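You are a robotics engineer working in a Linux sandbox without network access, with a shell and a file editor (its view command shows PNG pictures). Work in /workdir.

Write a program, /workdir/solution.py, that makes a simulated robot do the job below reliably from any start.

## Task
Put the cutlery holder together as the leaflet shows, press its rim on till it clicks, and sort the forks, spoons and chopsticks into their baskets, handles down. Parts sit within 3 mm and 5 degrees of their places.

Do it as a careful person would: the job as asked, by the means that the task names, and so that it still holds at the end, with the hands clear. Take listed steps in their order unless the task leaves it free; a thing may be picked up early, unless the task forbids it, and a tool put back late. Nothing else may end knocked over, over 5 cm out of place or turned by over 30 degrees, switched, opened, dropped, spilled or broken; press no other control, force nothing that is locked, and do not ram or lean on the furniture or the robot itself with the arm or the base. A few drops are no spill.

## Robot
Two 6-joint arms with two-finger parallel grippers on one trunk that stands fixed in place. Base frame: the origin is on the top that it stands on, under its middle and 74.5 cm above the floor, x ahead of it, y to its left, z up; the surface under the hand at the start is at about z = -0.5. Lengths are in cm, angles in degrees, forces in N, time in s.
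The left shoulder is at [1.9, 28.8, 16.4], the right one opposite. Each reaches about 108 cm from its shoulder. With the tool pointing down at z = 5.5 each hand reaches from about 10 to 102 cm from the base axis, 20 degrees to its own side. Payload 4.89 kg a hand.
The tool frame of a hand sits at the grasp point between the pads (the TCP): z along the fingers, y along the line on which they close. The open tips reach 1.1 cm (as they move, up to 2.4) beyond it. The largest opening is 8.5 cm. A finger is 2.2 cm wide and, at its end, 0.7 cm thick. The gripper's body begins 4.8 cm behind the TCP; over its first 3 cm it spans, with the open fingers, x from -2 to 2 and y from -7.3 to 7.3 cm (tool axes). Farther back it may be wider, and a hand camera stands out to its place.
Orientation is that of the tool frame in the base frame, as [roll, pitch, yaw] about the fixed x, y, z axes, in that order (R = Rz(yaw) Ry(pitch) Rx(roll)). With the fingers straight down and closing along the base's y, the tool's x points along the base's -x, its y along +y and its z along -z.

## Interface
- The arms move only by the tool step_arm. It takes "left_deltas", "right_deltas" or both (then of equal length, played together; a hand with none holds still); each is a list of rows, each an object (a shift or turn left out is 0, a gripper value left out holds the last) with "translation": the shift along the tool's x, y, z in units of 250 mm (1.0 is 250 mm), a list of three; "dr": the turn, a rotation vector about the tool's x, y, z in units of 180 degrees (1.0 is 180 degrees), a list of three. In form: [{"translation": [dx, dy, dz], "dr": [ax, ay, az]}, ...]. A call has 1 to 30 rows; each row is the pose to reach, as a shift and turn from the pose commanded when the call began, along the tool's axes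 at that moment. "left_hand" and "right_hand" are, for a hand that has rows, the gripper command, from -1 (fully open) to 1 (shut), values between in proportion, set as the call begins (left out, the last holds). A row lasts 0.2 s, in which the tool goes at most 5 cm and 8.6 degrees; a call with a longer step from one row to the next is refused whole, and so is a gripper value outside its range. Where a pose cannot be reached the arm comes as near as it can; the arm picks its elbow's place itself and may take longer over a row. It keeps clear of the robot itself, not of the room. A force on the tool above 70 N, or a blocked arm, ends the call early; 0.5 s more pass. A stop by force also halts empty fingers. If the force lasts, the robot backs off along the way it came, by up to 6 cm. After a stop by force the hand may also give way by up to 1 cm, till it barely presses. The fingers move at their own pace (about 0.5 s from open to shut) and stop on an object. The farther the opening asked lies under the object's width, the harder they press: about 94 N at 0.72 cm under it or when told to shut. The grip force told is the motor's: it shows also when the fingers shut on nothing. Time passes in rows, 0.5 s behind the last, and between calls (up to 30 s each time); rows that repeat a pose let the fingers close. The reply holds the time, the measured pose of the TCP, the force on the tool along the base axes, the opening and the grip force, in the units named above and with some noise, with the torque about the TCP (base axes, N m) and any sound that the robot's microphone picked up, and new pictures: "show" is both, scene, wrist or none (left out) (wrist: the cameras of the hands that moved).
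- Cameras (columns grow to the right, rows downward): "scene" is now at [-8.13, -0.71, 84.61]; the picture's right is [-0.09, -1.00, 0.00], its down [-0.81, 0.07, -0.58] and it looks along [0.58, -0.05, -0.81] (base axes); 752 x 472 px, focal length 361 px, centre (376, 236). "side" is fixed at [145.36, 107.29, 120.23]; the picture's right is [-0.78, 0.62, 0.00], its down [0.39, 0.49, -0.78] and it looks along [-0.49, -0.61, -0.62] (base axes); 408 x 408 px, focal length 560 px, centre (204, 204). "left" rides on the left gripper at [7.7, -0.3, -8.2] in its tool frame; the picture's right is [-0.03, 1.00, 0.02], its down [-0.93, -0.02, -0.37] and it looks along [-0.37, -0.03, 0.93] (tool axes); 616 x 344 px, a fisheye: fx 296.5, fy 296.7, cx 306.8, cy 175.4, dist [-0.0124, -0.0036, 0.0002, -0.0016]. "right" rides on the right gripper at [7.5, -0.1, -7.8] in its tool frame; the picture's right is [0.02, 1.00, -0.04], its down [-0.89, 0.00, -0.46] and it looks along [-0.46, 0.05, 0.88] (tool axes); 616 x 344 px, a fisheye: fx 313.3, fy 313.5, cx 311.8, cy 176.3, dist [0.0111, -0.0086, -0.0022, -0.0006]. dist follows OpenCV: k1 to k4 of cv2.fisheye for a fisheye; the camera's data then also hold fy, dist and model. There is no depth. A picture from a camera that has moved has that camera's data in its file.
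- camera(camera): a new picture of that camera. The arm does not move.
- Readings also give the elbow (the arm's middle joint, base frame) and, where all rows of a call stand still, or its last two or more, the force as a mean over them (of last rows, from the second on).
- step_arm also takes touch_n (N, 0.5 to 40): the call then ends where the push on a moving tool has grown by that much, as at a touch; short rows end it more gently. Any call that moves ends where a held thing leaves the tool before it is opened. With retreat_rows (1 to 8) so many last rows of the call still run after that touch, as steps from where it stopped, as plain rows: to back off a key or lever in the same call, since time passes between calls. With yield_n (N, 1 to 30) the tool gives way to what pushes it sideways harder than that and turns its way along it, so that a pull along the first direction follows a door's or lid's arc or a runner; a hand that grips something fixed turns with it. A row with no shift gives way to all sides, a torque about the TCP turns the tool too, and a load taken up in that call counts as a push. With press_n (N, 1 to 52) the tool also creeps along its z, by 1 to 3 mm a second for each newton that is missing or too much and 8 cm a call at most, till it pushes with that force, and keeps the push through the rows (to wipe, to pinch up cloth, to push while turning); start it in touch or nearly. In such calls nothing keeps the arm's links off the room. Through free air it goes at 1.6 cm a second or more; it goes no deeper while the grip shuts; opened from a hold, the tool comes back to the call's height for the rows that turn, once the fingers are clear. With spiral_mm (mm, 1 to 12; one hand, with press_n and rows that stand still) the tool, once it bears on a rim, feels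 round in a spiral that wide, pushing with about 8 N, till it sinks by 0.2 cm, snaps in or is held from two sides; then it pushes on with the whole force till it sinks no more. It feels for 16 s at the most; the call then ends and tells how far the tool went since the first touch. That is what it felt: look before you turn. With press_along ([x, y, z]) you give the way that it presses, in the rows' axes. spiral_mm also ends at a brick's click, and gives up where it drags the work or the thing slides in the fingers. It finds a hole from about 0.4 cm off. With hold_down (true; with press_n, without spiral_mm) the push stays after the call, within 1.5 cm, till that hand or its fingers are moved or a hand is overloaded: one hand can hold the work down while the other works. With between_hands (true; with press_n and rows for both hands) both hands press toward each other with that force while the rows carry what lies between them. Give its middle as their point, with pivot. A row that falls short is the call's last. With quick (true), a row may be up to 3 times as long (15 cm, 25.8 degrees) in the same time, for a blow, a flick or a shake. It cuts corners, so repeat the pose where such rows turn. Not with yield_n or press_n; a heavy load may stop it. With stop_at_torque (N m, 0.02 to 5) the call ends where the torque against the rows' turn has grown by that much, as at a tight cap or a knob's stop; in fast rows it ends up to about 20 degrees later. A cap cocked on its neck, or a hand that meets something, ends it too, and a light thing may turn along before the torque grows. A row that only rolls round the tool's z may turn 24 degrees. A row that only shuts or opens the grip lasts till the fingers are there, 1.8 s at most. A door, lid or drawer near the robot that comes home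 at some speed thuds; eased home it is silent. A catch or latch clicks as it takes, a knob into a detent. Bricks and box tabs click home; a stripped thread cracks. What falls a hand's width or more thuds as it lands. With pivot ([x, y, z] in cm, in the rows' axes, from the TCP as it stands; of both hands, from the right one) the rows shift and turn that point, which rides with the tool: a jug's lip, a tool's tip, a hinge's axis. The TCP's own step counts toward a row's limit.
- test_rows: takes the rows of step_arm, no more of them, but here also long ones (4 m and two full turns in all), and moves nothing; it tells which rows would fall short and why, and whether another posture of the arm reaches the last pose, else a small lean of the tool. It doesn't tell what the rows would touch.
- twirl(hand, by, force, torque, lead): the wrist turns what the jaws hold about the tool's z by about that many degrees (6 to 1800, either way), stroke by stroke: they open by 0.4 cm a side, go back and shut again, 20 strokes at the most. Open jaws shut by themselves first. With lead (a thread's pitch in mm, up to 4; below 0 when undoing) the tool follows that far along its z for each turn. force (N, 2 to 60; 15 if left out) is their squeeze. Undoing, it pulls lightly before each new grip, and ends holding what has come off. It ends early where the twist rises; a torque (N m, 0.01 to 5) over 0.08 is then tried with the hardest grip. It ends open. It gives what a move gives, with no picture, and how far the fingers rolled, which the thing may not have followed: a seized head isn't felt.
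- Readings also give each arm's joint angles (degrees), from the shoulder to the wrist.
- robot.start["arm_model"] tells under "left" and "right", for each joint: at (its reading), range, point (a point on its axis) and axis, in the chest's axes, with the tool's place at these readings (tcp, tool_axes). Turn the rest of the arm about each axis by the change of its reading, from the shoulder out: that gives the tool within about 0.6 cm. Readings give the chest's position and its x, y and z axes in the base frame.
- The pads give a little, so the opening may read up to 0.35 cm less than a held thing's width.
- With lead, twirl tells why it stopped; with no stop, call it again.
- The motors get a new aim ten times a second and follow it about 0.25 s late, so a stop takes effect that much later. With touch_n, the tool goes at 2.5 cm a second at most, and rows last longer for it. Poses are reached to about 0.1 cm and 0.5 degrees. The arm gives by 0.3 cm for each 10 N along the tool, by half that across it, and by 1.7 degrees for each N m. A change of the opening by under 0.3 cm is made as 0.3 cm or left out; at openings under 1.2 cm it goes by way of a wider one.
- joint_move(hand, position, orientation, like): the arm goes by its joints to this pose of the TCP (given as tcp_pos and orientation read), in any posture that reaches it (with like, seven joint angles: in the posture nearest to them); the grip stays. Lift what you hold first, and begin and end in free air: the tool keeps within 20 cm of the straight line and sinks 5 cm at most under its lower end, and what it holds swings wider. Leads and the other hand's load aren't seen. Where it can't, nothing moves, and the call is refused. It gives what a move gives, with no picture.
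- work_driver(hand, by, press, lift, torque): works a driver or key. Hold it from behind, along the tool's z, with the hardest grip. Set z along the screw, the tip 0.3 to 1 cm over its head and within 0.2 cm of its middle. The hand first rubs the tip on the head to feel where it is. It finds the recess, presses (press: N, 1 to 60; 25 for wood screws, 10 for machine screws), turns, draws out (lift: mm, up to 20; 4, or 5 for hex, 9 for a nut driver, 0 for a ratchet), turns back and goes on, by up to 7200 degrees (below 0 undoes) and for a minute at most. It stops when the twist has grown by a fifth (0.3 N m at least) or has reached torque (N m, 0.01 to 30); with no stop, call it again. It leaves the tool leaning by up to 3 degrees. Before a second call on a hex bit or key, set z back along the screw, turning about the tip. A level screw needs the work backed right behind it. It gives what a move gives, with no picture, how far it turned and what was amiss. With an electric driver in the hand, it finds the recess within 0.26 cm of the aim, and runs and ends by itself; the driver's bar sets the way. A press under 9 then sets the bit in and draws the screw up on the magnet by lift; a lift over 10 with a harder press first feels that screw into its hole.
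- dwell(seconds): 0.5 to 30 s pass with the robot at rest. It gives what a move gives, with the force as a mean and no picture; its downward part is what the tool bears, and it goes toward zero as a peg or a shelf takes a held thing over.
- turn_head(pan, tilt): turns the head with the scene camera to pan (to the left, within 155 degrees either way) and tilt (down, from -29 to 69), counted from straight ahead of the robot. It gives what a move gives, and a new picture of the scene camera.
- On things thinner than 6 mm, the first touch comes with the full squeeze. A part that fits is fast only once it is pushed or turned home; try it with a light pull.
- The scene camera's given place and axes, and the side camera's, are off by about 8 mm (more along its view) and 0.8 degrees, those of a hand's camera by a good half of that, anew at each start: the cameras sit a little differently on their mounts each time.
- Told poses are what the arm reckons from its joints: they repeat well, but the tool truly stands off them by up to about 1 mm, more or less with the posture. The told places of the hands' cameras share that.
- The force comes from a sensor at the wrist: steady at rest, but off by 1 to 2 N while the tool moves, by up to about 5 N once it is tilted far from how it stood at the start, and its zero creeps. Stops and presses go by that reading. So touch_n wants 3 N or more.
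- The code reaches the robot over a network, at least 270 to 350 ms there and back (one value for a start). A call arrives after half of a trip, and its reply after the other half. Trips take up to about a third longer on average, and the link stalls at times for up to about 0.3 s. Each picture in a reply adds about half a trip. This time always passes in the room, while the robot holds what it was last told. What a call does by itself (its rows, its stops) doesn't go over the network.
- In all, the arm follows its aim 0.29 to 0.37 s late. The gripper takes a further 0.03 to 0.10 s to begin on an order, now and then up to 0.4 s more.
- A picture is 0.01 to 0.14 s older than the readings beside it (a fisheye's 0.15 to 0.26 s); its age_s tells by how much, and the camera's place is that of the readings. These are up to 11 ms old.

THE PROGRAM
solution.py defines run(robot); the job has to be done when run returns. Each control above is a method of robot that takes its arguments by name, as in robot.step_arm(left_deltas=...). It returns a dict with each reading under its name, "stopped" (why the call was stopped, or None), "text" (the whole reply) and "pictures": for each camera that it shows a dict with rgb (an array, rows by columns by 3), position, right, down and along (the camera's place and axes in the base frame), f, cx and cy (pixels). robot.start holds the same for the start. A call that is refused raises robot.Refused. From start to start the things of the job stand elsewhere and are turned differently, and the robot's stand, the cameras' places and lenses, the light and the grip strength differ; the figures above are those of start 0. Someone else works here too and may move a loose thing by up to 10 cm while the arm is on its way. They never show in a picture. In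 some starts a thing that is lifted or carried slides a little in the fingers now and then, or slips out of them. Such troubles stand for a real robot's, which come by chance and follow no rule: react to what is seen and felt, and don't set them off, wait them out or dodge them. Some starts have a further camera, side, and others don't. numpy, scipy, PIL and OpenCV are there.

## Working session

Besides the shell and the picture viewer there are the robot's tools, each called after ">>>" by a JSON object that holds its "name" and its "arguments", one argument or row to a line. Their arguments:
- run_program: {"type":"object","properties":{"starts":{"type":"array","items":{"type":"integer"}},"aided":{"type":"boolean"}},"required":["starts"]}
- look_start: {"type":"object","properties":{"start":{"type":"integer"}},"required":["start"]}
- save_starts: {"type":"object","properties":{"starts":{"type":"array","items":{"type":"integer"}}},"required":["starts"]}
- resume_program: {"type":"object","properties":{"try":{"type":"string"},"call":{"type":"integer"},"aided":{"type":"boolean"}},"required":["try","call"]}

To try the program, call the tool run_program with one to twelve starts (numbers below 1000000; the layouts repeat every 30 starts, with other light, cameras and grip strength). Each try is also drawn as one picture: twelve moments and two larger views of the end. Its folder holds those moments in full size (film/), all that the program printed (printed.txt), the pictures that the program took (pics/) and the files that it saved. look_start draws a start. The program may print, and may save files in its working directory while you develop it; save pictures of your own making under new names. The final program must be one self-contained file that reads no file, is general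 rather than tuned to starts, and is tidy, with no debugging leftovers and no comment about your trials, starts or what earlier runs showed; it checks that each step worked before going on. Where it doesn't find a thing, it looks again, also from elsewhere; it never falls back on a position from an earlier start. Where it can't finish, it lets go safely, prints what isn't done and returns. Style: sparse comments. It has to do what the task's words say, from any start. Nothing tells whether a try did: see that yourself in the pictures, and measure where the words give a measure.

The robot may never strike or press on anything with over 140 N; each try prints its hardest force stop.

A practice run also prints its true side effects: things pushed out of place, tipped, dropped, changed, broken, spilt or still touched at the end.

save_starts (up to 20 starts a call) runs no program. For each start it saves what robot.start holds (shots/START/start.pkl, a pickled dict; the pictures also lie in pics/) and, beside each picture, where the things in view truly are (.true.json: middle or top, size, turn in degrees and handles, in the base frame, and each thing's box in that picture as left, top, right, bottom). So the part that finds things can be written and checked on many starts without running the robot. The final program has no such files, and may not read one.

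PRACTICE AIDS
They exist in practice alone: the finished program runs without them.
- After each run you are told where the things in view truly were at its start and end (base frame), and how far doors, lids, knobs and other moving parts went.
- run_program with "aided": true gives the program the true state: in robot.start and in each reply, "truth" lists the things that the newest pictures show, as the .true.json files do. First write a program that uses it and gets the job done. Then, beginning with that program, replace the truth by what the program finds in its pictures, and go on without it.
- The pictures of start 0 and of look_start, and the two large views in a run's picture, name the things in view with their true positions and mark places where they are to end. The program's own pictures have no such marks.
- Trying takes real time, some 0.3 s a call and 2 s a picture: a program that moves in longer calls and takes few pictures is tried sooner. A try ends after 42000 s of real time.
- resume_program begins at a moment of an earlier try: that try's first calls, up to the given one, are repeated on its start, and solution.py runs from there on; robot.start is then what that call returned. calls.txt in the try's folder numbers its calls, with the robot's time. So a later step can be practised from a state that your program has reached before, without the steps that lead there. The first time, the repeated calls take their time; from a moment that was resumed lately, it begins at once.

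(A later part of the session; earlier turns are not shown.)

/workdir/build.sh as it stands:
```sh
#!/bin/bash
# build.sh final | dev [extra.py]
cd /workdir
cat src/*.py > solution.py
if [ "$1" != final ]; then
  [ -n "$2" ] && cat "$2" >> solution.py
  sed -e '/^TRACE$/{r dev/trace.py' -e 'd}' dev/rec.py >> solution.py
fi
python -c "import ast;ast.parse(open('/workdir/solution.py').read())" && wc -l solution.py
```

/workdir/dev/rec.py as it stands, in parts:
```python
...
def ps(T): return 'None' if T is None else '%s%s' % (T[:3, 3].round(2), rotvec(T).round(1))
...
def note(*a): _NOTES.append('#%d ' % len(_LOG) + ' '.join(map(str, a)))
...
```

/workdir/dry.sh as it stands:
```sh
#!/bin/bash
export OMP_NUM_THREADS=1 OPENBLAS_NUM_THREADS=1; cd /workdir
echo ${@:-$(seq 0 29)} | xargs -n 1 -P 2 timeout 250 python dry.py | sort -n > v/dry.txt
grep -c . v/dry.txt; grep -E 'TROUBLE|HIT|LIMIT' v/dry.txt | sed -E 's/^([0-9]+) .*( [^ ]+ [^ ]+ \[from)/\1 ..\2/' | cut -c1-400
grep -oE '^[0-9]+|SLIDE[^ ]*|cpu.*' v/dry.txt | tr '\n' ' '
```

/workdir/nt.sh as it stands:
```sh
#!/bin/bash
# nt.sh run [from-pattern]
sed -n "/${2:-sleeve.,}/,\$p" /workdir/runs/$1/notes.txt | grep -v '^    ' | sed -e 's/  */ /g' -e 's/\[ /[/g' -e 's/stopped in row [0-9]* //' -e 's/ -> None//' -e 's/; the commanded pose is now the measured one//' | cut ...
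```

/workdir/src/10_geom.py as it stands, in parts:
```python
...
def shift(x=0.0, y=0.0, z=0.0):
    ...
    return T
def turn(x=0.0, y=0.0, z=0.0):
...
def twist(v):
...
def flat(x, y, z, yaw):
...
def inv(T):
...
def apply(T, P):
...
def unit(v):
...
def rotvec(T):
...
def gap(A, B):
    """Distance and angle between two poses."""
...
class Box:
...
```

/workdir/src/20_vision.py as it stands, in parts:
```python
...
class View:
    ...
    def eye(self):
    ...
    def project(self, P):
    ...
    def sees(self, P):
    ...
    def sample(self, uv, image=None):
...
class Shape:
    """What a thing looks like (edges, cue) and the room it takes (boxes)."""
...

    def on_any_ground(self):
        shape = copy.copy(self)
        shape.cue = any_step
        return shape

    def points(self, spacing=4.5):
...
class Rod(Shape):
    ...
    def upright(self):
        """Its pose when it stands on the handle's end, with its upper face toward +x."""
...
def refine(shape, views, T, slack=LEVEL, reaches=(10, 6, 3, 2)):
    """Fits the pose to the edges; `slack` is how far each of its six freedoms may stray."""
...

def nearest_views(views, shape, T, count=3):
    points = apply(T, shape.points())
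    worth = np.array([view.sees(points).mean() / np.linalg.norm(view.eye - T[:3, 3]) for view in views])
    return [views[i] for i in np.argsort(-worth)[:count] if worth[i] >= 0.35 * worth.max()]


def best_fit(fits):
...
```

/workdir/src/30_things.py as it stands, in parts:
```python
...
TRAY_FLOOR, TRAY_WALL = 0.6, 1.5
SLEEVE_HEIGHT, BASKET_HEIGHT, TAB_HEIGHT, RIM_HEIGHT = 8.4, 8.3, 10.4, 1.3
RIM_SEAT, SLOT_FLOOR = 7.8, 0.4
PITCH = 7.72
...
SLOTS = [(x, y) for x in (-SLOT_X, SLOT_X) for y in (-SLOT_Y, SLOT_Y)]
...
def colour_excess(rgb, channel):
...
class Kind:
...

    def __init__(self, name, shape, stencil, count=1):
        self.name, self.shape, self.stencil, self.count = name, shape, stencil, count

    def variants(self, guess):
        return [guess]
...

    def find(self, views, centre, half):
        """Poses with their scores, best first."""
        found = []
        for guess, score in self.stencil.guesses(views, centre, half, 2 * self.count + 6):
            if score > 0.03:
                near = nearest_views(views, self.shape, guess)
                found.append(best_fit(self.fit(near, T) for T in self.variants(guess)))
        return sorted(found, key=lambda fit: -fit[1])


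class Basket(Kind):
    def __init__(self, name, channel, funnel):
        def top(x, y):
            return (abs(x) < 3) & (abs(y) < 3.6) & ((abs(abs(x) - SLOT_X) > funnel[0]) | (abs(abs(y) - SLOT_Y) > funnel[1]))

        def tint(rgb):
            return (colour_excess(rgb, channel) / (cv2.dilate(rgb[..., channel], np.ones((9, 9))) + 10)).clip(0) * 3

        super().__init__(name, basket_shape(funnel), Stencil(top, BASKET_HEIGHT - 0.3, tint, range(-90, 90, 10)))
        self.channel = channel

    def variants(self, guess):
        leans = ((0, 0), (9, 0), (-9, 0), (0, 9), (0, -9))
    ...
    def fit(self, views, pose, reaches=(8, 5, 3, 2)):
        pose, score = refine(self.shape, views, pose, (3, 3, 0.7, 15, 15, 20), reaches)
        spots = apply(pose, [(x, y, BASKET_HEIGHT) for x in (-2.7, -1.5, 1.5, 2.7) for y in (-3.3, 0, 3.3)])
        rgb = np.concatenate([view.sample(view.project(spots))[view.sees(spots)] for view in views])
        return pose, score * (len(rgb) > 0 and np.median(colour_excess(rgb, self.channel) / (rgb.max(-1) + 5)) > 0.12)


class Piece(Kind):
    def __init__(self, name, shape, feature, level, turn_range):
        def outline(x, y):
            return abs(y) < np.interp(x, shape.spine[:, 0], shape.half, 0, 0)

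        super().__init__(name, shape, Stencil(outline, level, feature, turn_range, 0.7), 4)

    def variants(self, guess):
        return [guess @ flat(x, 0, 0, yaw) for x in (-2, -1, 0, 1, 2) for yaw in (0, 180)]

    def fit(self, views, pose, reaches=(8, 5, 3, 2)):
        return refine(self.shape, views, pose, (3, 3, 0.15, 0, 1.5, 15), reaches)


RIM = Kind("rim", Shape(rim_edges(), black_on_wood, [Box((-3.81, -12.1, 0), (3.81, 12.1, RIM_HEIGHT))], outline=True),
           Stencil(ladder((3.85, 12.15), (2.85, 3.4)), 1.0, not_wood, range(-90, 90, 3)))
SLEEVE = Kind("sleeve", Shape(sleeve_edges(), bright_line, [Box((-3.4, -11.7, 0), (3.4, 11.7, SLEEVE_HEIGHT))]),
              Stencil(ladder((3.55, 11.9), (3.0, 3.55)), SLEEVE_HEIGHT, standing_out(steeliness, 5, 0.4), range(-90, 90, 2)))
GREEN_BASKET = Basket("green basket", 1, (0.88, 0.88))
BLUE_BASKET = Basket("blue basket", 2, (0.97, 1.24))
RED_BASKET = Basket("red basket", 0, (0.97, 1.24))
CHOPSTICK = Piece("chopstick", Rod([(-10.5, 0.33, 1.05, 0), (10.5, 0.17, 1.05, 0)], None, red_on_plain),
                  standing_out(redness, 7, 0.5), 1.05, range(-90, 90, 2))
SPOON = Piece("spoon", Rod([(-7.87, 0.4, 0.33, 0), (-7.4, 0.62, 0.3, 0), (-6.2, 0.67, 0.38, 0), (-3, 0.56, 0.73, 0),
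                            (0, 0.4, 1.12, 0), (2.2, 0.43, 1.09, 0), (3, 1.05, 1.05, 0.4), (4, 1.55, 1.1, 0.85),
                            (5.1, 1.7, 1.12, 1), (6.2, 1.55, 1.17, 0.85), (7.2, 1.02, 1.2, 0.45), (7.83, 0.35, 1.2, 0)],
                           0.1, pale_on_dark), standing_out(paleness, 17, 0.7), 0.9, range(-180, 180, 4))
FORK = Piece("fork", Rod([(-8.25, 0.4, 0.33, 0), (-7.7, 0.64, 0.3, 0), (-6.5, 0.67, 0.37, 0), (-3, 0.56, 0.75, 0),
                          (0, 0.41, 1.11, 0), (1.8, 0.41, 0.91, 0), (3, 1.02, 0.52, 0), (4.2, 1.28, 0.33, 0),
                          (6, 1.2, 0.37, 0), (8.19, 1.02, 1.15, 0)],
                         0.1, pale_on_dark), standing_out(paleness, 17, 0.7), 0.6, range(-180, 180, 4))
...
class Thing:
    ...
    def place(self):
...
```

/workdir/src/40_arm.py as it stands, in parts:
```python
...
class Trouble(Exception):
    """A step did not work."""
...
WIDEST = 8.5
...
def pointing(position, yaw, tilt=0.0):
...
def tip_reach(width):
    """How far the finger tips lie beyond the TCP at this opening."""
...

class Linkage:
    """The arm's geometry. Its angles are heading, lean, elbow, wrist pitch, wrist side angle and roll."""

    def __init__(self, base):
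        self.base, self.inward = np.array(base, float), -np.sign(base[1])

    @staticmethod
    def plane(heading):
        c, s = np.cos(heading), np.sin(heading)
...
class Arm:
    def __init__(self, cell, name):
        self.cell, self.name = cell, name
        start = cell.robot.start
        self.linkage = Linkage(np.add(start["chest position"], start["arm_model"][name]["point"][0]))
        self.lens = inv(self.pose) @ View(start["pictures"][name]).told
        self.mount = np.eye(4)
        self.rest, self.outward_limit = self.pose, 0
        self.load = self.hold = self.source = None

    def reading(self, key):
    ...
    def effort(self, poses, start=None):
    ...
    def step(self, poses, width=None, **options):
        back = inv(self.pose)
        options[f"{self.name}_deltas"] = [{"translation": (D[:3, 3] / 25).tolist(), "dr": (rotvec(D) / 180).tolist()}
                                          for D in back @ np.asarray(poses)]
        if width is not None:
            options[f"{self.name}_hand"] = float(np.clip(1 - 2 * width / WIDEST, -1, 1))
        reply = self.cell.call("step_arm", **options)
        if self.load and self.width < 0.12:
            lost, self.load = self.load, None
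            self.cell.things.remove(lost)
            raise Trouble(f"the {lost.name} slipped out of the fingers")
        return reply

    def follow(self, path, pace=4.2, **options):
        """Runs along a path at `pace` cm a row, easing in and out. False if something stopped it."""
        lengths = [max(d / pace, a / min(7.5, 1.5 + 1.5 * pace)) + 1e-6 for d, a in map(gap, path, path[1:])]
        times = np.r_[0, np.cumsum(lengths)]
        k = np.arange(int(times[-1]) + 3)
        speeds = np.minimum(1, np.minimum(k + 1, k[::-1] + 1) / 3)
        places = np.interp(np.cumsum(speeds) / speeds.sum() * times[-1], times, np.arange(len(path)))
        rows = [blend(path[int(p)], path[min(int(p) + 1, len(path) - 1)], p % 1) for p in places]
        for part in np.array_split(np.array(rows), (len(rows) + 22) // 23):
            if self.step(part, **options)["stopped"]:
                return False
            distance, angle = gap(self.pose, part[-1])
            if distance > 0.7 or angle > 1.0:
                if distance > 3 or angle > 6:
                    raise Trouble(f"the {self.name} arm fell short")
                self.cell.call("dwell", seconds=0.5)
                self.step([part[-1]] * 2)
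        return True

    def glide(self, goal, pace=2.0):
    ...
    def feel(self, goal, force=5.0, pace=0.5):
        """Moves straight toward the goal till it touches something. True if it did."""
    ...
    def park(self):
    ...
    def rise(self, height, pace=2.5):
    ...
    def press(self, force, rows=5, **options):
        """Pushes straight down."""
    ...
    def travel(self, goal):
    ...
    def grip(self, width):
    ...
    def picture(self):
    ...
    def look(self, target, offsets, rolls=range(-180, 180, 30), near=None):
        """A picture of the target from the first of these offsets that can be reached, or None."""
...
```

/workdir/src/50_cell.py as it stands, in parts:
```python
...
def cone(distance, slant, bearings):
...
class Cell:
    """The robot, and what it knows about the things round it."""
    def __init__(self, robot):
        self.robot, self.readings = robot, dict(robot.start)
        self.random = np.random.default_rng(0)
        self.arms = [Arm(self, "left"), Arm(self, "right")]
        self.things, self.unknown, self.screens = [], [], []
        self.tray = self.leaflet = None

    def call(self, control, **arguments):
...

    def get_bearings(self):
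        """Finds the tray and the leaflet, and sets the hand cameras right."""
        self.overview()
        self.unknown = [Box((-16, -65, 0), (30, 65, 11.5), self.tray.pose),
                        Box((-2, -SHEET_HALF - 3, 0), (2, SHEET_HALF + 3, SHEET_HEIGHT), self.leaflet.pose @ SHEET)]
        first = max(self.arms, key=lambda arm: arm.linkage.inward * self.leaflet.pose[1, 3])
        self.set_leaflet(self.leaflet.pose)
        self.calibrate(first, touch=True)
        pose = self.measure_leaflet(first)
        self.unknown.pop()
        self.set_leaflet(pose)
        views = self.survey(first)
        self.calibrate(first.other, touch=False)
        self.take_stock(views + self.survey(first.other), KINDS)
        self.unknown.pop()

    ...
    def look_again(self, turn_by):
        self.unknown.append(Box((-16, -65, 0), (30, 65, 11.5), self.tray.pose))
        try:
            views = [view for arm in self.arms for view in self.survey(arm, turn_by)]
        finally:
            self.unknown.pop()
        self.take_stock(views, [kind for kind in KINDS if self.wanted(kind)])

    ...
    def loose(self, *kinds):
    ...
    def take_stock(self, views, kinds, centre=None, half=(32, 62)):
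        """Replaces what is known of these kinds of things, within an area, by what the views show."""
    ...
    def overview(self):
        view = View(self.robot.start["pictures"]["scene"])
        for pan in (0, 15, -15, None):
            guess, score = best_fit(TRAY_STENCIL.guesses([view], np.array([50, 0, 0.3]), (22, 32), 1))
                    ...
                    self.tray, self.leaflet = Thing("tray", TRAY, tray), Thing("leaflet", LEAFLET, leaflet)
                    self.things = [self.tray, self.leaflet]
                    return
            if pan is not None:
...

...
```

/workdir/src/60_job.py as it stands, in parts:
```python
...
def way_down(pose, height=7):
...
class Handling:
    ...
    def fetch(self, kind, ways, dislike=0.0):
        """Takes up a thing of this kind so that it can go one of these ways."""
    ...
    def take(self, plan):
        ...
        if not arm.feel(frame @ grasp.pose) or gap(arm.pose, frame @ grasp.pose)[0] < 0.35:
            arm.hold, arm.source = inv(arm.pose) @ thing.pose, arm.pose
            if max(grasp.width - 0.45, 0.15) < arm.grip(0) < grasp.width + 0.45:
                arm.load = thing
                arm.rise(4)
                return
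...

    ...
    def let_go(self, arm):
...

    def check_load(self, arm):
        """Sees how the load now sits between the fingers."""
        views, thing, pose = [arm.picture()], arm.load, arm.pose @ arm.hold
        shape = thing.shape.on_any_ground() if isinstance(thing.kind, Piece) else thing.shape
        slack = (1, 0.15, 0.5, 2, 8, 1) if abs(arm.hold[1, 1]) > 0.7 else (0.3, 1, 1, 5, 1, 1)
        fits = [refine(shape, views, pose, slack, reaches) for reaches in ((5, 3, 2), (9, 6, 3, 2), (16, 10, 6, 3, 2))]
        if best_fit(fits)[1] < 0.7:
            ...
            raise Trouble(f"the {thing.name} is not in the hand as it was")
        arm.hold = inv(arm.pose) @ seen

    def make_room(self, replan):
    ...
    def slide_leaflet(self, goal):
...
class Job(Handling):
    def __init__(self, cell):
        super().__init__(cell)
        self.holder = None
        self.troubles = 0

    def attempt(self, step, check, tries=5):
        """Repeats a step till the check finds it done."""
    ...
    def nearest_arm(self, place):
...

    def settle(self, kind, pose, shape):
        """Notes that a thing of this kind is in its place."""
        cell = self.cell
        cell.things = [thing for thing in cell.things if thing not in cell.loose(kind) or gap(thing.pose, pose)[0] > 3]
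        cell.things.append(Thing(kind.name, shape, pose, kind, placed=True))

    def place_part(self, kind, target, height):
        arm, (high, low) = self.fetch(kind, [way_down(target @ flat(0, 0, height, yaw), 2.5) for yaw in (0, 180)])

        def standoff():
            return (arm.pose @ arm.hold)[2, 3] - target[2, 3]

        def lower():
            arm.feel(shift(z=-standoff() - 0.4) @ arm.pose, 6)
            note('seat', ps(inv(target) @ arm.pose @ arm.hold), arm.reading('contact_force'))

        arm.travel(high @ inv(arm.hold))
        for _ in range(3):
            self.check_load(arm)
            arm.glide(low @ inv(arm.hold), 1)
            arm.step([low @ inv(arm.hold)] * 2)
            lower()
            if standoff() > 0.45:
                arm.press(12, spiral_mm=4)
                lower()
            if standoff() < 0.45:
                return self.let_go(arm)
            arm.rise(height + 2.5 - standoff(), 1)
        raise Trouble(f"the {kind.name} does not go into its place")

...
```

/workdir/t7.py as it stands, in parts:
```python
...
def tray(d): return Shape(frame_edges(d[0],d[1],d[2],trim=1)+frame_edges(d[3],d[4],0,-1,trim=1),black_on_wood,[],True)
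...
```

```bash
cd /workdir && python - <<'E'
import re
def sub(f,a,b,n=1):
    s=open(f).read(); assert a in s,(f,a); open(f,'w').write(s.replace(a,b,n))
def between(f,a,b,new):
    s=open(f).read(); i=s.index(a); j=s.index(b,i) if b else len(s); open(f,'w').write(s[:i]+new+s[j:])
open('ed.py','w').write('''def sub(f,a,b,n=1):
    f=_f(f); s=open(f).read(); assert a in s,(f,a); open(f,'w').write(s.replace(a,b,n))
def between(f,a,b,new):
    f=_f(f); s=open(f).read(); i=s.index(a); j=s.index(b,i) if b else len(s); open(f,'w').write(s[:i]+new+s[j:])
def _f(f):
    import glob
    return glob.glob('/workdir/src/%d_*.py'%f)[0] if isinstance(f,int) else f
''')
from ed import *
sub(20,'''    def on_any_ground(self):
        shape = copy.copy(self)
        shape.cue = any_step
        return shape
''','''    def on_any_ground(self):
        shape = copy.copy(self)
        shape.cue = self.cue if self.cue is bright_line else any_step
        return shape
''')
sub(30,'''    def find(self, views, centre, half):
''','''    def sits_at(self, views, pose):
        score = best_fit(refine(self.seated_shape, views, pose, (0.1, 0.1, 0.05, 0.2, 0.2, 0.5), reaches) for reaches in ((3, 2), (5, 3, 2)))[1]
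        note('sits', self.name, '%.2f' % score)
        return score > 0.57

    def find(self, views, centre, half):
''')
sub(30,'''stencil, count

''','''stencil, count
        self.seated_shape = shape.on_any_ground()

''')
sub(30,'''        self.channel = channel
''','''        self.channel = channel
        self.seated_shape.edges = self.shape.edges[(abs(self.shape.edges[:, 0, :2]) < (2.9, 3.5)).all(1)]
''')
between(30,'''        spots = apply(pose, [(x, y, BASKET''','''class Piece''','''        return pose, score * self.has_colour(views, pose)

    def has_colour(self, views, pose):
        spots = apply(pose, [(x, y, BASKET_HEIGHT) for x in (-2.6, -1.5, 1.5, 2.6) for y in (-3.2, 0, 3.2)])
        rgb = np.concatenate([view.sample(view.project(spots))[view.sees(spots)] for view in views])
        return len(rgb) > 0 and np.median(colour_excess(rgb, self.channel) / (rgb.max(-1) + 5)) > 0.12

    def sits_at(self, views, pose):
        return super().sits_at(views, pose) and self.has_colour(views, pose)


''')
between(40,'''        if self.load and self.width < 0.12:''','''        return reply''','''        if self.load and (self.width < self.held_width - 0.25 or came_off(reply)):
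            note('LOST', self.load.name, self.width, ps(self.pose))
            lost, self.load = self.load, None
            self.cell.things.remove(lost)
            raise Trouble(f"the {lost.name} slipped out of the fingers")
''')
sub(40,'''class Linkage:''','''def came_off(reply):
    return "left the tool" in (reply["stopped"] or "")


class Linkage:''')
sub(40,"self.load = self.hold = self.source = None","self.load = self.hold = self.held_width = self.source = None")
sub(40,'''            if self.step(part, **options)["stopped"]:
                return False
''','''            reply = self.step(part, **options)
            if came_off(reply):
                reached = np.argmin([sum(gap(self.pose, row)) for row in part])
                reply = self.step([*part[reached:], part[-1]], **options)
            if reply["stopped"]:
                return False
''')
# cell
sub(50,'''        self.tray = self.leaflet = None
''','''        self.tray = self.leaflet = self.crown = None
''')
sub(50,'''                    self.things = [self.tray, self.leaflet]
''','''                    self.things, self.crown = [self.tray, self.leaflet], self.tray
''')
sub(50,'''    def get_bearings(self):
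''','''    def settle(self, kind, pose, shape):
        """Notes that a thing of this kind is in its place on the holder."""
        self.things = [thing for thing in self.things if thing not in self.loose(kind) or gap(thing.pose, pose)[0] > 3]
        self.things.append(Thing(kind.name, shape, pose, kind, placed=True))
        if kind in (SLEEVE, RIM):
            self.crown = self.things[-1]

    @property
    def screens(self):
        return [] if self.crown is self.tray else [Box((-3.3, -11.7, 0), (3.3, 11.7, SLEEVE_HEIGHT), self.tray.pose)]

    def track_holder(self, views, part=None, least=0.0, radius=0.7):
        """Follows the holder by its uppermost part. False if that does not show near its known place."""
        part = part or self.crown
        fits = [refine(part.shape, views, part.pose, reaches=reaches) for reaches in ((3, 2), (8, 5, 3, 2))]
        if best_fit(fits)[1] < 0.65:
            steps = np.linspace(-radius, radius, 2 * round(radius / 1.5) + 3)
            fits += [refine(part.shape, views, part.pose @ shift(x, y)) for x in steps for y in steps]
        pose, score = best_fit(fits)
        note('holder', ps(inv(part.pose) @ pose), '%.2f' % score)
        if score > 0.55 and displacement(part.shape, part.pose, pose) > least:
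            motion = pose @ inv(part.pose)
            for thing in self.things:
                if thing.placed or thing is self.tray:
                    thing.pose = motion @ thing.pose
        return score > 0.55

    def get_bearings(self):
''')
sub(50,"self.things, self.unknown, self.screens = [], [], []","self.things, self.unknown = [], []")
sub(50,'''        self.take_stock(views, [kind for''','''        self.track_holder(nearest_views(views, self.crown.shape, self.crown.pose, 2), least=0.5, radius=11)
        self.take_stock(views, [kind for''')
sub(20,'''def nearest_views''','''def displacement(shape, A, B):
    return np.linalg.norm(apply(A, shape.points()) - apply(B, shape.points()), axis=1).max()


def nearest_views''')
# job
sub(60,'''            arm.hold, arm.source = inv(arm.pose) @ thing.pose, arm.pose
''','''            x, _, z = (inv(arm.pose) @ thing.pose @ grasp.pose)[:3, 3]
            arm.hold, arm.source = twist([x, 0, z, 0, rotvec(inv(arm.pose) @ thing.pose @ grasp.pose)[1], 0]) @ inv(grasp.pose), arm.pose
''')
sub(60,"                arm.load = thing\n","                arm.load, arm.held_width = thing, arm.width\n")
between(60,'''    def check_load''','''        fits = [''','''    def check_load(self, arm):
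        """Sees how the load now sits between the fingers."""
        views, thing, pose = [arm.picture()], arm.load, arm.pose @ arm.hold
        shape = thing.shape.on_any_ground()
        slack = (1, 0.15, 0.5, 2, 8, 1) if abs(arm.hold[1, 1]) > 0.7 else (0.1, 1, 1, 5, 0.3, 0.3)
''')
sub(60,'''        arm.hold = inv(arm.pose) @ seen
''','''        if displacement(shape, pose, seen) > 0.25:
            arm.hold = inv(arm.pose) @ seen
        return views
''')
between(60,'''    def settle(self''','''    def place_part''','')
sub(60,"        self.holder = None\n","")
between(60,'''    def place_part''',None,'''    def place_part(self, kind, seat, height):
        target = self.cell.tray.pose @ seat
        arm, (high, low) = self.fetch(kind, [way_down(target @ flat(0, 0, height, yaw), 2.5) for yaw in (0, 180)])

        def standoff():
            return (arm.pose @ arm.hold)[2, 3] - target[2, 3]

        def lower():
            touched = arm.feel(shift(z=-standoff() - 0.5) @ arm.pose, 6)
            note('seat', ps(inv(target) @ arm.pose @ arm.hold), arm.reading('contact_force'))
            return touched and abs(standoff()) < 0.35

        arm.travel(high @ inv(arm.hold))
        for _ in range(3):
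            self.check_load(arm)
            arm.glide(low @ inv(arm.hold), 1)
            arm.step([low @ inv(arm.hold)] * 2)
            if lower() or lower() or arm.press(12, spiral_mm=3) and lower():
                return self.let_go(arm)
            arm.rise(height + 2.5 - standoff(), 1)
        raise Trouble(f"the {kind.name} does not go into its place")

    def view_holder(self, seat=np.eye(4)):
        top = apply(self.cell.tray.pose, (*seat[:2, 3], SLEEVE_HEIGHT + TRAY_FLOOR))
        arm = self.nearest_arm(top)
        arm.grip(WIDEST)
        views = [arm.look(top, cone(22, 20, bearings) + cone(28, 20, bearings)) for bearings in ((150, -150, 90), (-60, 60, -90))]
        return [view for view in views if view]

    def part_is_home(self, kind, seat):
        cell, views = self.cell, self.view_holder(seat)
        if kind is not RIM:
            cell.track_holder(views, Thing(kind.name, kind.shape, cell.tray.pose @ seat) if kind is SLEEVE else None)
        if not kind.sits_at(views, cell.tray.pose @ seat):
            return False
        cell.settle(kind, cell.tray.pose @ seat, kind.seated_shape)
        return True

    def fit_part(self, kind, seat, height):
        self.attempt(lambda: self.place_part(kind, seat, height), lambda: self.part_is_home(kind, seat))

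    def press_rim(self):
        rim = self.cell.crown.pose
        arm = self.nearest_arm(rim[:3, 3])
        arm.grip(6.0)
        for y in (0, -PITCH, PITCH):
            tools = [rim @ pointing((0, y, RIM_HEIGHT + tip_reach(6)), yaw) for yaw in (90, -90)]
            tool = tools[arm.effort(tools).argmin()]
            arm.travel(shift(z=4) @ tool)
            arm.feel(shift(z=-0.5) @ tool, 4)
            note('rim', ps(inv(tool) @ arm.pose), arm.reading('contact_force'))
            for force in (40,) if y else (20, 30, 40, 52):
                if "heard" in arm.press(force, 10):
                    break
            note('rim', force, ps(inv(tool) @ arm.pose), arm.reading('contact_force'))
            arm.rise(4)

    def way_in(self, kind, slot, swing, lean):
        """The piece's poses: beside the holder, over the slot, at its mouth, and inside."""
        return np.array([self.cell.tray.pose @ slot @ shift(x, 0, BASKET_HEIGHT + z) @ turn(x=-tilt) @ turn(z=swing) @ kind.shape.upright()
                         for x, z, tilt in ((8.5, 3.2, lean), (0, 3.2, lean), (0, -0.5, lean), (0, -5.2, 0))])

    def place_piece(self, kind, slot, lean):
        cell, swings = self.cell, np.array([0, 4, 10, 20, 30, -10, -20])
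        arm, way = self.fetch(kind, [self.way_in(kind, slot, swing, lean) for swing in swings], abs(swings) / 4)
        beside, over, mouth, inside = inv(cell.tray.pose) @ way

        def tool(stage):
            return cell.tray.pose @ stage @ inv(arm.hold)

        arm.travel(tool(beside))
        for _ in range(2):
            cell.track_holder(self.check_load(arm), least=0.3)
            arm.glide(tool(beside))
            arm.glide(tool(over))
            if not arm.feel(tool(mouth)):
                arm.feel(tool(inside))
            note('in', ps(inv(cell.tray.pose @ inside) @ arm.pose @ arm.hold), arm.reading('contact_force'), arm.width)
            if gap(arm.pose, tool(inside))[0] < 1.5:
                cell.things.remove(arm.load)
                arm.load = None
                arm.grip(arm.width + 0.8)
                return arm.glide(shift(*-7 * unit(arm.pose[:3, 2] * [1, 1, 0])) @ arm.pose, 1.2)
            arm.glide(tool(over), 1)
            arm.glide(tool(beside))
        raise Trouble(f"the {kind.name} does not go into its slot")

    def piece_is_home(self, kind, slot):
        slot = self.cell.tray.pose @ slot
        arm, length = self.nearest_arm(slot[:3, 3]), np.ptp(kind.shape.spine[:, 0])
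        arm.grip(WIDEST)
        view = arm.look(apply(slot, (0, 0, length - 3)), cone(20, 60, (15, -15)) + cone(22, 48, (15, -15, 35, -35)) + cone(25, 35, (0, 40, -40)))
        poses = [slot @ twist([0, 0, 4.5, x, y, 0]) @ shift(z=SLOT_FLOOR - 4.5) @ kind.shape.upright() for x in (-5, -2.5, 0, 2.5, 5) for y in (-3, 3)]
        pose, score = best_fit(refine(kind.seated_shape, [view], T, (1, 0.2, 0.2, 15, 2, 2), (8, 5, 3, 2)) for T in poses if view)
        if view:
            end = apply(inv(slot) @ pose, kind.shape.spine[0]) - [0, 0, SLOT_FLOOR]
            note('stands', kind.name, ps(slot), end, apply(inv(slot) @ pose, kind.shape.spine[-1]), '%.2f' % score)
        half = (0.3, 0.3) if kind is CHOPSTICK else (0.5, 1.2)
        self.cell.settle(kind, slot, Shape([], None, [Box((-half[0], -half[1], 0), (*half, length + SLOT_FLOOR))]))
        return True

    def do(self):
        cell = self.cell
        cell.get_bearings()
        leaflet_home = cell.leaflet.pose
        seats = [shift(0, y, TRAY_FLOOR) for y in (-PITCH, 0, PITCH)]
        self.fit_part(SLEEVE, seats[1], 1.5)
        for kind, seat in zip((GREEN_BASKET, BLUE_BASKET, RED_BASKET), seats):
            self.fit_part(kind, seat, SLEEVE_HEIGHT + 0.5)
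        self.fit_part(RIM, seats[1] @ shift(z=RIM_SEAT), 3.1)
        self.press_rim()
        cell.track_holder(self.view_holder())
        for kind, seat in zip((CHOPSTICK, SPOON, FORK), seats):
            for x, y in SLOTS:
                slot, lean = seat @ shift(x, y), 7 * (y > 0 and kind is not CHOPSTICK)
                done = []
                self.attempt(lambda: done.append(self.place_piece(kind, slot, lean)), lambda: done and self.piece_is_home(kind, slot))
        if gap(cell.leaflet.pose, leaflet_home)[0] > 1:
            self.slide_leaflet(leaflet_home)
        for arm in self.cell.arms:
            arm.park()


def run(robot):
    Job(Cell(robot)).do()
''')
E
sed -i 's/sleeve.,}/STOCK}/' nt.sh; ./build.sh dev; cat dry_extra.py | head -40; timeout 500 ./dry.sh 2 29 2>&1 | tail -6 | cut -c1-250
```

```text
1626 solution.py
_tr=Arm.travel
def tr(s,g):
    try: _tr(s,g)
    except Trouble: OUT.append('[from %s %s to %s %s]'%(s.linkage.angles(s.pose[None]).round(),why(s,[s.pose],None,()),s.linkage.angles(g[None]).round(),why(s,[g],None,()))); raise
Arm.travel=tr
_mr=Handling.make_room
def mr(s,f):
    try: _mr(s,f)
    except Trouble:
        k=min((t.kind for t in s.cell.loose(*KINDS)),key=KINDS.index)
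        for t in s.cell.loose(k): OUT.append('{%s %s take %s spots %d}'%(t.name,t.place.round(),np.isfinite(s.costs(t,[way_down(t.pose)],GRASPS[k])).sum((1,2)),len(s.free_spots(t))))
        raise
Handling.make_room=mr
2
2 slR0 TROUBLE the sleeve does not go into its place ['fit_part', '<lambda>', '<lambda>', 'place_part'] | 57s cpu 0
29 slL0 TROUBLE the sleeve does not go into its place ['fit_part', '<lambda>', '<lambda>', 'place_part'] | 56s cpu 0
2 cpu 0 29 cpu 0 
```

>>> {"name": "run_program", "arguments": {
  "starts": [31,34,35,36]
}}

```text
start 31: the program ran to its end; ended at 956 s after 407 calls; force stops 0; side effects: cutlery set chopstick is still touched; picture: runs/018_start31/film.png
truly, at the start (base frame, cm): steel sleeve middle [59.6, -2.8, 4.6], turned -87.0 degrees; green chopstick basket middle [32.3, -36.6, 5.6], turned -70.0 degrees; red chopstick middle [45.5, -34.5, 1.4], turned -91.0 degrees; red chopstick middle [41.4, -35.1, 1.4], turned -86.0 degrees; red chopstick middle [42.3, 27.8, 1.4], turned 92.0 degrees; red chopstick middle [38.9, 27.7, 1.4], turned 91.0 degrees; blue spoon basket middle [53.4, 41.7, 5.6], turned 123.0 degrees; cream spoon middle [58.9, -37.4, 0.9], turned 11.0 degrees; cream spoon middle [57.5, -24.9, 0.9], turned 169.0 degrees; cream spoon middle [53.2, 15.1, 0.9], turned 13.0 degrees; cream spoon middle [55.8, 27.8, 0.9], turned 168.0 degrees; red fork basket middle [34.5, -46.7, 5.6], turned -163.0 degrees; cream fork middle [57.1, -44.9, 1.0], turned -22.0 degrees; cream fork middle [56.9, -30.7, 1.0], turned -6.0 degrees; cream fork middle [52.8, 22.7, 1.0], turned 177.0 degrees; cream fork middle [51.6, 33.4, 1.0], turned 19.0 degrees
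truly, at the end (base frame, cm): steel sleeve middle [44.8, -3.3, 5.2], turned -87.0 degrees; green chopstick basket middle [45.1, -11.0, 6.2], turned 93.0 degrees; red chopstick middle [45.5, -34.5, 1.4], turned -91.0 degrees; red chopstick middle [41.4, -35.1, 1.4], turned -86.0 degrees; red chopstick middle [42.3, 27.8, 1.4], turned 92.0 degrees; red chopstick middle [52.4, -12.4, 24.5], turned 179.0 degrees; blue spoon basket middle [44.7, -3.2, 6.2], turned 93.0 degrees; cream spoon middle [58.9, -37.4, 0.9], turned 11.0 degrees; cream spoon middle [57.5, -24.9, 0.9], turned 169.0 degrees; cream spoon middle [53.2, 15.1, 0.9], turned 13.0 degrees; cream spoon middle [55.8, 27.8, 0.9], turned 168.0 degrees; red fork basket middle [44.3, 4.4, 6.2], turned 93.0 degrees; cream fork middle [57.1, -44.9, 1.0], turned -22.0 degrees; cream fork middle [56.9, -30.7, 1.0], turned -6.0 degrees; cream fork middle [52.8, 22.7, 1.0], turned 177.0 degrees; cream fork middle [51.6, 33.4, 1.0], turned 19.0 degrees
retry: the chopstick does not go into its slot
retry: the chopstick does not go into its slot
retry: the chopstick does not go into its slot
retry: the chopstick does not go into its slot
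retry: the chopstick does not go into its slot
<run_path>.Trouble: the chopstick does not go into its slot
real 964 s, cpu 55 s

start 34: the program ran to its end; ended at 1035 s after 446 calls; force stops 0; side effects: none; picture: runs/018_start34/film.png
truly, at the start (base frame, cm): steel sleeve middle [57.9, -6.5, 4.2], turned 78.0 degrees; green chopstick basket middle [37.3, 24.6, 5.2], turned -101.0 degrees; red chopstick middle [41.3, -36.4, 1.0], turned 81.0 degrees; red chopstick middle [38.3, -36.1, 1.0], turned -104.0 degrees; red chopstick middle [47.1, 26.1, 1.0], turned 92.0 degrees; red chopstick middle [43.0, 26.9, 1.0], turned 91.0 degrees; blue spoon basket middle [27.7, -45.0, 5.2], turned 147.0 degrees; cream spoon middle [53.5, -39.4, 0.5], turned -7.0 degrees; cream spoon middle [54.5, -28.0, 0.5], turned -6.0 degrees; cream spoon middle [58.8, 10.4, 0.5], turned -21.0 degrees; cream spoon middle [58.0, 23.4, 0.5], turned -8.0 degrees; red fork basket middle [31.6, -30.9, 5.2], turned -2.0 degrees; cream fork middle [54.0, -45.5, 0.6], turned -10.0 degrees; cream fork middle [55.0, -34.4, 0.6], turned -9.0 degrees; cream fork middle [57.2, 18.1, 0.6], turned -6.0 degrees; cream fork middle [62.5, 32.8, 0.6], turned -158.0 degrees
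truly, at the end (base frame, cm): steel sleeve middle [44.6, -5.1, 4.8], turned 86.0 degrees; green chopstick basket middle [44.1, -12.8, 5.8], turned 86.0 degrees; red chopstick middle [42.6, -14.5, 11.6], turned 178.0 degrees; red chopstick middle [38.3, -36.1, 1.0], turned -104.0 degrees; red chopstick middle [42.9, -10.9, 11.6], turned 180.0 degrees; red chopstick middle [64.9, -7.5, 0.2], turned -24.0 degrees; blue spoon basket middle [44.5, -5.0, 5.8], turned 85.0 degrees; cream spoon middle [53.5, -39.4, 0.5], turned -7.0 degrees; cream spoon middle [54.5, -28.0, 0.5], turned -6.0 degrees; cream spoon middle [58.8, 10.4, 0.5], turned -21.0 degrees; cream spoon middle [58.0, 23.4, 0.5], turned -8.0 degrees; red fork basket middle [45.1, 2.6, 5.8], turned 85.0 degrees; cream fork middle [54.0, -45.5, 0.6], turned -10.0 degrees; cream fork middle [55.0, -34.4, 0.6], turned -9.0 degrees; cream fork middle [57.2, 18.1, 0.6], turned -6.0 degrees; cream fork middle [62.5, 32.8, 0.6], turned -158.0 degrees
retry: the chopstick does not go into its slot
retry: the chopstick does not go into its slot
retry: the chopstick does not go into its slot
retry: the chopstick does not go into its slot
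retry: the chopstick does not go into its slot
retry: the chopstick slipped out of the fingers
<run_path>.Trouble: the chopstick slipped out of the fingers
real 1073 s, cpu 55 s

start 35: the program ran to its end; ended at 1229 s after 494 calls; force stops 0; side effects: none; picture: runs/018_start35/film.png
truly, at the start (base frame, cm): steel sleeve middle [63.4, 6.9, 4.3], turned -101.0 degrees; green chopstick basket middle [34.8, 28.2, 5.3], turned -71.0 degrees; red chopstick middle [49.3, -27.8, 1.2], turned -92.0 degrees; red chopstick middle [45.4, -27.5, 1.2], turned 89.0 degrees; red chopstick middle [44.4, 34.9, 1.2], turned 86.0 degrees; red chopstick middle [40.9, 35.1, 1.2], turned -86.0 degrees; blue spoon basket middle [37.9, -20.2, 5.3], turned -100.0 degrees; cream spoon middle [62.0, -31.4, 0.7], turned 8.0 degrees; cream spoon middle [61.6, -18.9, 0.7], turned 10.0 degrees; cream spoon middle [58.0, 22.8, 0.7], turned -2.0 degrees; cream spoon middle [56.1, 33.2, 0.7], turned 0.0 degrees; red fork basket middle [35.4, -45.3, 4.9], turned -39.0 degrees; cream fork middle [60.6, -35.1, 0.7], turned -174.0 degrees; cream fork middle [59.9, -24.1, 0.7], turned 5.0 degrees; cream fork middle [55.3, 27.3, 0.7], turned -3.0 degrees; cream fork middle [53.5, 41.6, 0.7], turned 38.0 degrees
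truly, at the end (base frame, cm): steel sleeve middle [48.1, 3.4, 4.9], turned -85.0 degrees; green chopstick basket middle [48.9, -4.3, 5.9], turned -85.0 degrees; red chopstick middle [62.9, 4.6, 0.4], turned 96.0 degrees; red chopstick middle [62.9, 4.7, 0.9], turned 96.0 degrees; red chopstick middle [47.1, -2.7, 11.7], turned -162.0 degrees; red chopstick middle [47.7, -6.3, 11.7], turned -162.0 degrees; blue spoon basket middle [48.0, 3.4, 5.9], turned -85.0 degrees; cream spoon middle [62.0, -31.4, 0.7], turned 8.0 degrees; cream spoon middle [61.6, -18.9, 0.7], turned 10.0 degrees; cream spoon middle [58.1, 22.8, 0.7], turned -2.0 degrees; cream spoon middle [56.1, 33.2, 0.7], turned 0.0 degrees; red fork basket middle [47.5, 11.0, 5.9], turned -85.0 degrees; cream fork middle [60.6, -35.1, 0.7], turned -174.0 degrees; cream fork middle [59.9, -24.1, 0.7], turned 5.0 degrees; cream fork middle [55.3, 27.2, 0.7], turned -3.0 degrees; cream fork middle [53.5, 41.6, 0.7], turned 38.0 degrees
retry: the chopstick does not go into its slot
retry: the chopstick does not go into its slot
retry: the chopstick does not go into its slot
retry: the chopstick is not where it was
retry: the chopstick is not where it was
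retry: no chopstick was found
retry: the chopstick does not go into its slot
retry: the chopstick is not where it was
<run_path>.Trouble: the chopstick is not where it was
real 1275 s, cpu 102 s

start 36: the program ran to its end; ended at 1015 s after 420 calls; force stops 0; side effects: cutlery set spoon is still touched; picture: runs/018_start36/film.png
truly, at the start (base frame, cm): steel sleeve middle [58.4, -9.1, 4.5], turned 88.0 degrees; green chopstick basket middle [34.1, 35.5, 5.5], turned -48.0 degrees; red chopstick middle [39.3, -29.8, 1.4], turned 82.0 degrees; red chopstick middle [35.6, -29.0, 1.4], turned 85.0 degrees; red chopstick middle [45.7, 33.5, 1.4], turned 77.0 degrees; red chopstick middle [42.2, 32.9, 1.4], turned -95.0 degrees; blue spoon basket middle [30.5, -24.6, 5.5], turned 91.0 degrees; cream spoon middle [51.4, -35.7, 0.9], turned 2.0 degrees; cream spoon middle [53.5, -23.3, 0.9], turned -8.0 degrees; cream spoon middle [57.4, 20.8, 0.9], turned -15.0 degrees; cream spoon middle [55.4, 29.4, 0.9], turned -8.0 degrees; red fork basket middle [29.3, -35.4, 5.5], turned -89.0 degrees; cream fork middle [47.9, -41.1, 0.9], turned -8.0 degrees; cream fork middle [49.6, -29.4, 0.9], turned -5.0 degrees; cream fork middle [57.0, 24.7, 0.9], turned -5.0 degrees; cream fork middle [59.4, 41.3, 0.9], turned 179.0 degrees
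truly, at the end (base frame, cm): steel sleeve middle [48.9, -3.2, 5.0], turned 85.0 degrees; green chopstick basket middle [49.5, -10.9, 4.7], turned 85.0 degrees; red chopstick middle [55.1, -12.9, 2.1], turned -3.0 degrees; red chopstick middle [55.9, -13.0, 4.4], turned -3.0 degrees; red chopstick middle [55.4, -9.3, 2.1], turned -3.0 degrees; red chopstick middle [64.3, -6.9, 0.8], turned 29.0 degrees; blue spoon basket middle [50.1, -3.2, 4.7], turned 85.0 degrees; cream spoon middle [34.4, 4.4, 5.6], turned 172.0 degrees; cream spoon middle [57.1, -4.7, 3.4], turned 4.0 degrees; cream spoon middle [35.3, 0.7, 1.6], turned 177.0 degrees; cream spoon middle [61.1, -5.9, 2.3], turned -38.0 degrees; red fork basket middle [50.6, 4.5, 4.8], turned 86.0 degrees; cream fork middle [47.9, -41.1, 0.9], turned -8.0 degrees; cream fork middle [49.6, -29.4, 0.9], turned -5.0 degrees; cream fork middle [57.0, 24.7, 0.9], turned -5.0 degrees; cream fork middle [59.4, 41.3, 0.9], turned 179.0 degrees
retry: the sleeve is not where it was
retry: the spoon is not where it was
retry: the right arm has no free way
retry: the right arm has no free way
retry: the right arm has no free way
retry: the right arm has no free way
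<run_path>.Trouble: the right arm has no free way
real 1050 s, cpu 52 s
```

```bash
cd /workdir && ./nt.sh 018_start31 "PLAN rim" | grep -v "touch$" | head -32 | cut -c1-150; echo; ./nt.sh 018_start36 "PLAN rim" | grep -v "touch$\|confirm\|shut\|take " | head -32 | cut -c1-150
```

```text
#156 PLAN rim right tilt 0 open 3.0 cost 0.6
#160 confirm (rim[34.52 -3.94 0.37][0. 0. 2.6],(View)) -> 0.85
#163 confirm (rim[34.51 -3.93 0.37][0. 0. 2.7],(View,View)) -> 0.66
#166 shut right 0.79
#167 take (right,rim[34.51 -3.93 0.37][0. 0. 2.7],Grasp) ->
#169 load rim [-0.01 0.06 -0.13][-0.1 -0. 0. ] 0.83 3
#172 seat [-0. -0.04 0.13][0. 0. -0.2] [0.1 -0.2 1.3]
#179 sits rim 0.79
#182 rim [-0.02 -0.05 -0.14][-0.1 0. -0. ] [0.1 -0.4 1.5]
#185 TEXT heard: snap
#185 rim 40 [-0.03 -0.2 0.1 ][-0.3 -0.1 0.1] [-5.1 -6.6 40.5]
#186 TEXT (right hand): the held thing left the tool
#189 rim [0.01 -0.03 0.01][0. 0. -0.] [0.6 -0.1 1. ]
#190 rim 40 [-0.01 -0.13 0.15][-0.1 0. -0.1] [-2.6 -5.3 39.3]
#191 TEXT (right hand): the held thing left the tool
#194 rim [-0. -0.02 -0.06][-0. 0. -0.] [1.4 -0.3 2.3]
#195 rim 40 [-0.06 -0.19 0.11][0.1 0. 0.1] [-3.9 -7.1 41. ]
#196 TEXT (right hand): the held thing left the tool
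#202 holder [0.01 0.01 0. ][0. 0. -0.3] 0.75
#202 PLAN chopstick left tilt -55 open 2.6 cost 5.5
#205 confirm (chopstick[42.18 27.74 0.49][-0.1 0.1 92.2],(View)) -> 0.80
#208 confirm (chopstick[42.28 27.72 0.27][-0.2 0.2 92.2],(View,View)) -> 0.76
#211 shut left 0.52
#212 take (left,chopstick[42.28 27.72 0.27][-0.2 0.2 92.2],Grasp) ->
#215 load chopstick [-0.93 0.04 -0.2 ][1.3 -2.3 0. ] 0.86 3
#215 holder [-0.13 0.09 0. ][0. 0. 0.4] 0.82
#219 in [4.15 0.03 0.04][0.2 -0.2 0.1] [0.3 0.4 1.4] 0.52
#222 load chopstick [-0.54 0.02 -0.16][0.9 -1.5 -0. ] 0.88 3
#222 holder [-0.14 0.08 0. ][0. 0. 0.4] 0.87
#225 in [5.74 -0.02 0.03][-0.3 0.2 -0.1] [0.2 0. 1.3] 0.52
#227 RETRY the chopstick does not go into its slot
#232 set_down (left,[42.26 29.79 2.74][95.8 -92.7 50. ])

#168 PLAN rim left tilt 0 open 3.0 cost 0.7
#180 load rim [-0.02 -0.05 -0.11][0.3 0.5 -0.1] 0.83 3
#183 seat [0.04 -0.04 0.02][-0.1 -0.2 0. ] [-0.1 1.6 0.9]
#190 sits rim 0.73
#193 rim [0. 0.02 -0.17][0. -0.2 0.1] [-0.8 1.4 1.9]
#197 rim 52 [0.11 -0.27 0.02][0.2 0.1 0.1] [-3.3 4.2 53.4]
#198 TEXT (left hand): the held thing left the tool
#201 rim [-0. -0.04 -0.15][-0. 0. 0.1] [-0.7 0.7 1.6]
#202 rim 40 [0.08 -0.18 -0.03][0.2 -0.1 -0. ] [-3.7 5.7 40.2]
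#203 TEXT (left hand): the held thing left the tool
#206 rim [0.01 0. -0.14][0. 0. -0.1] [-0.6 1. 2. ]
#207 rim 40 [0.09 -0.12 0. ][0.2 0.2 0.2] [-6.3 2.7 40.6]
#208 TEXT (left hand): the held thing left the tool
#214 holder [0.29 -0.22 0. ][0. 0. -0.] 0.64
#214 PLAN chopstick right tilt 25 open 2.6 cost 2.7
#226 load chopstick [-0.18 0.02 -0.16][-0.4 -0.6 0.2] 0.76 3
#226 holder [0.01 -0.01 0. ][0. 0. 0.3] 0.87
#230 in [0.04 0.02 0.01][0.4 -0. -0.4] [-0.2 0.7 -5.4] 0.53
#236 stands chopstick [41.12 -7.88 0.76][0. 0. -5.7] [0.28 -0.02 0.06] [-1.02 -0.33 21.41] 0.76
#236 PLAN chopstick right tilt 35 open 2.6 cost 5.0
#248 load chopstick [0.09 -0.03 -0.31][-0.4 -1.1 0.1] 0.70 48
#248 holder [-0. 0. 0.][0. 0. 0.2] 0.82
#252 in [-0.09 -0.08 0.06][0.1 0.5 0.2] [-1. 1.2 -4.6] 0.53
#257 stands chopstick [41.48 -4.3 0.76][0. 0. -5.7] [0.22 0.07 -0.27] [-0.9 -0.15 21.1 ] 0.69
#257 PLAN chopstick right tilt 25 open 2.6 cost 3.8
#268 load chopstick [-0.29 -0.04 -0.26][-0.5 -1. -0.1] 0.94 3
#268 holder [0.02 -0.01 0. ][0. 0. 0.5] 0.84
#272 in [0.05 0.02 -0.01][0.2 -0.3 -0.1] [-0.8 0.3 -5.5] 0.56
#277 stands chopstick [44.01 -8.17 0.76][0. 0. -5.7] [0.31 0.01 -0.59] [-0.91 -0.59 20.77] 0.69
#277 PLAN chopstick left tilt 25 open 2.6 cost 5.5
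#292 set_down (left,[54.62 -8.1 2.97][119.5 108.1 -26.5])
#292 PLAN chopstick right tilt 35 open 2.6 cost 2.6
```

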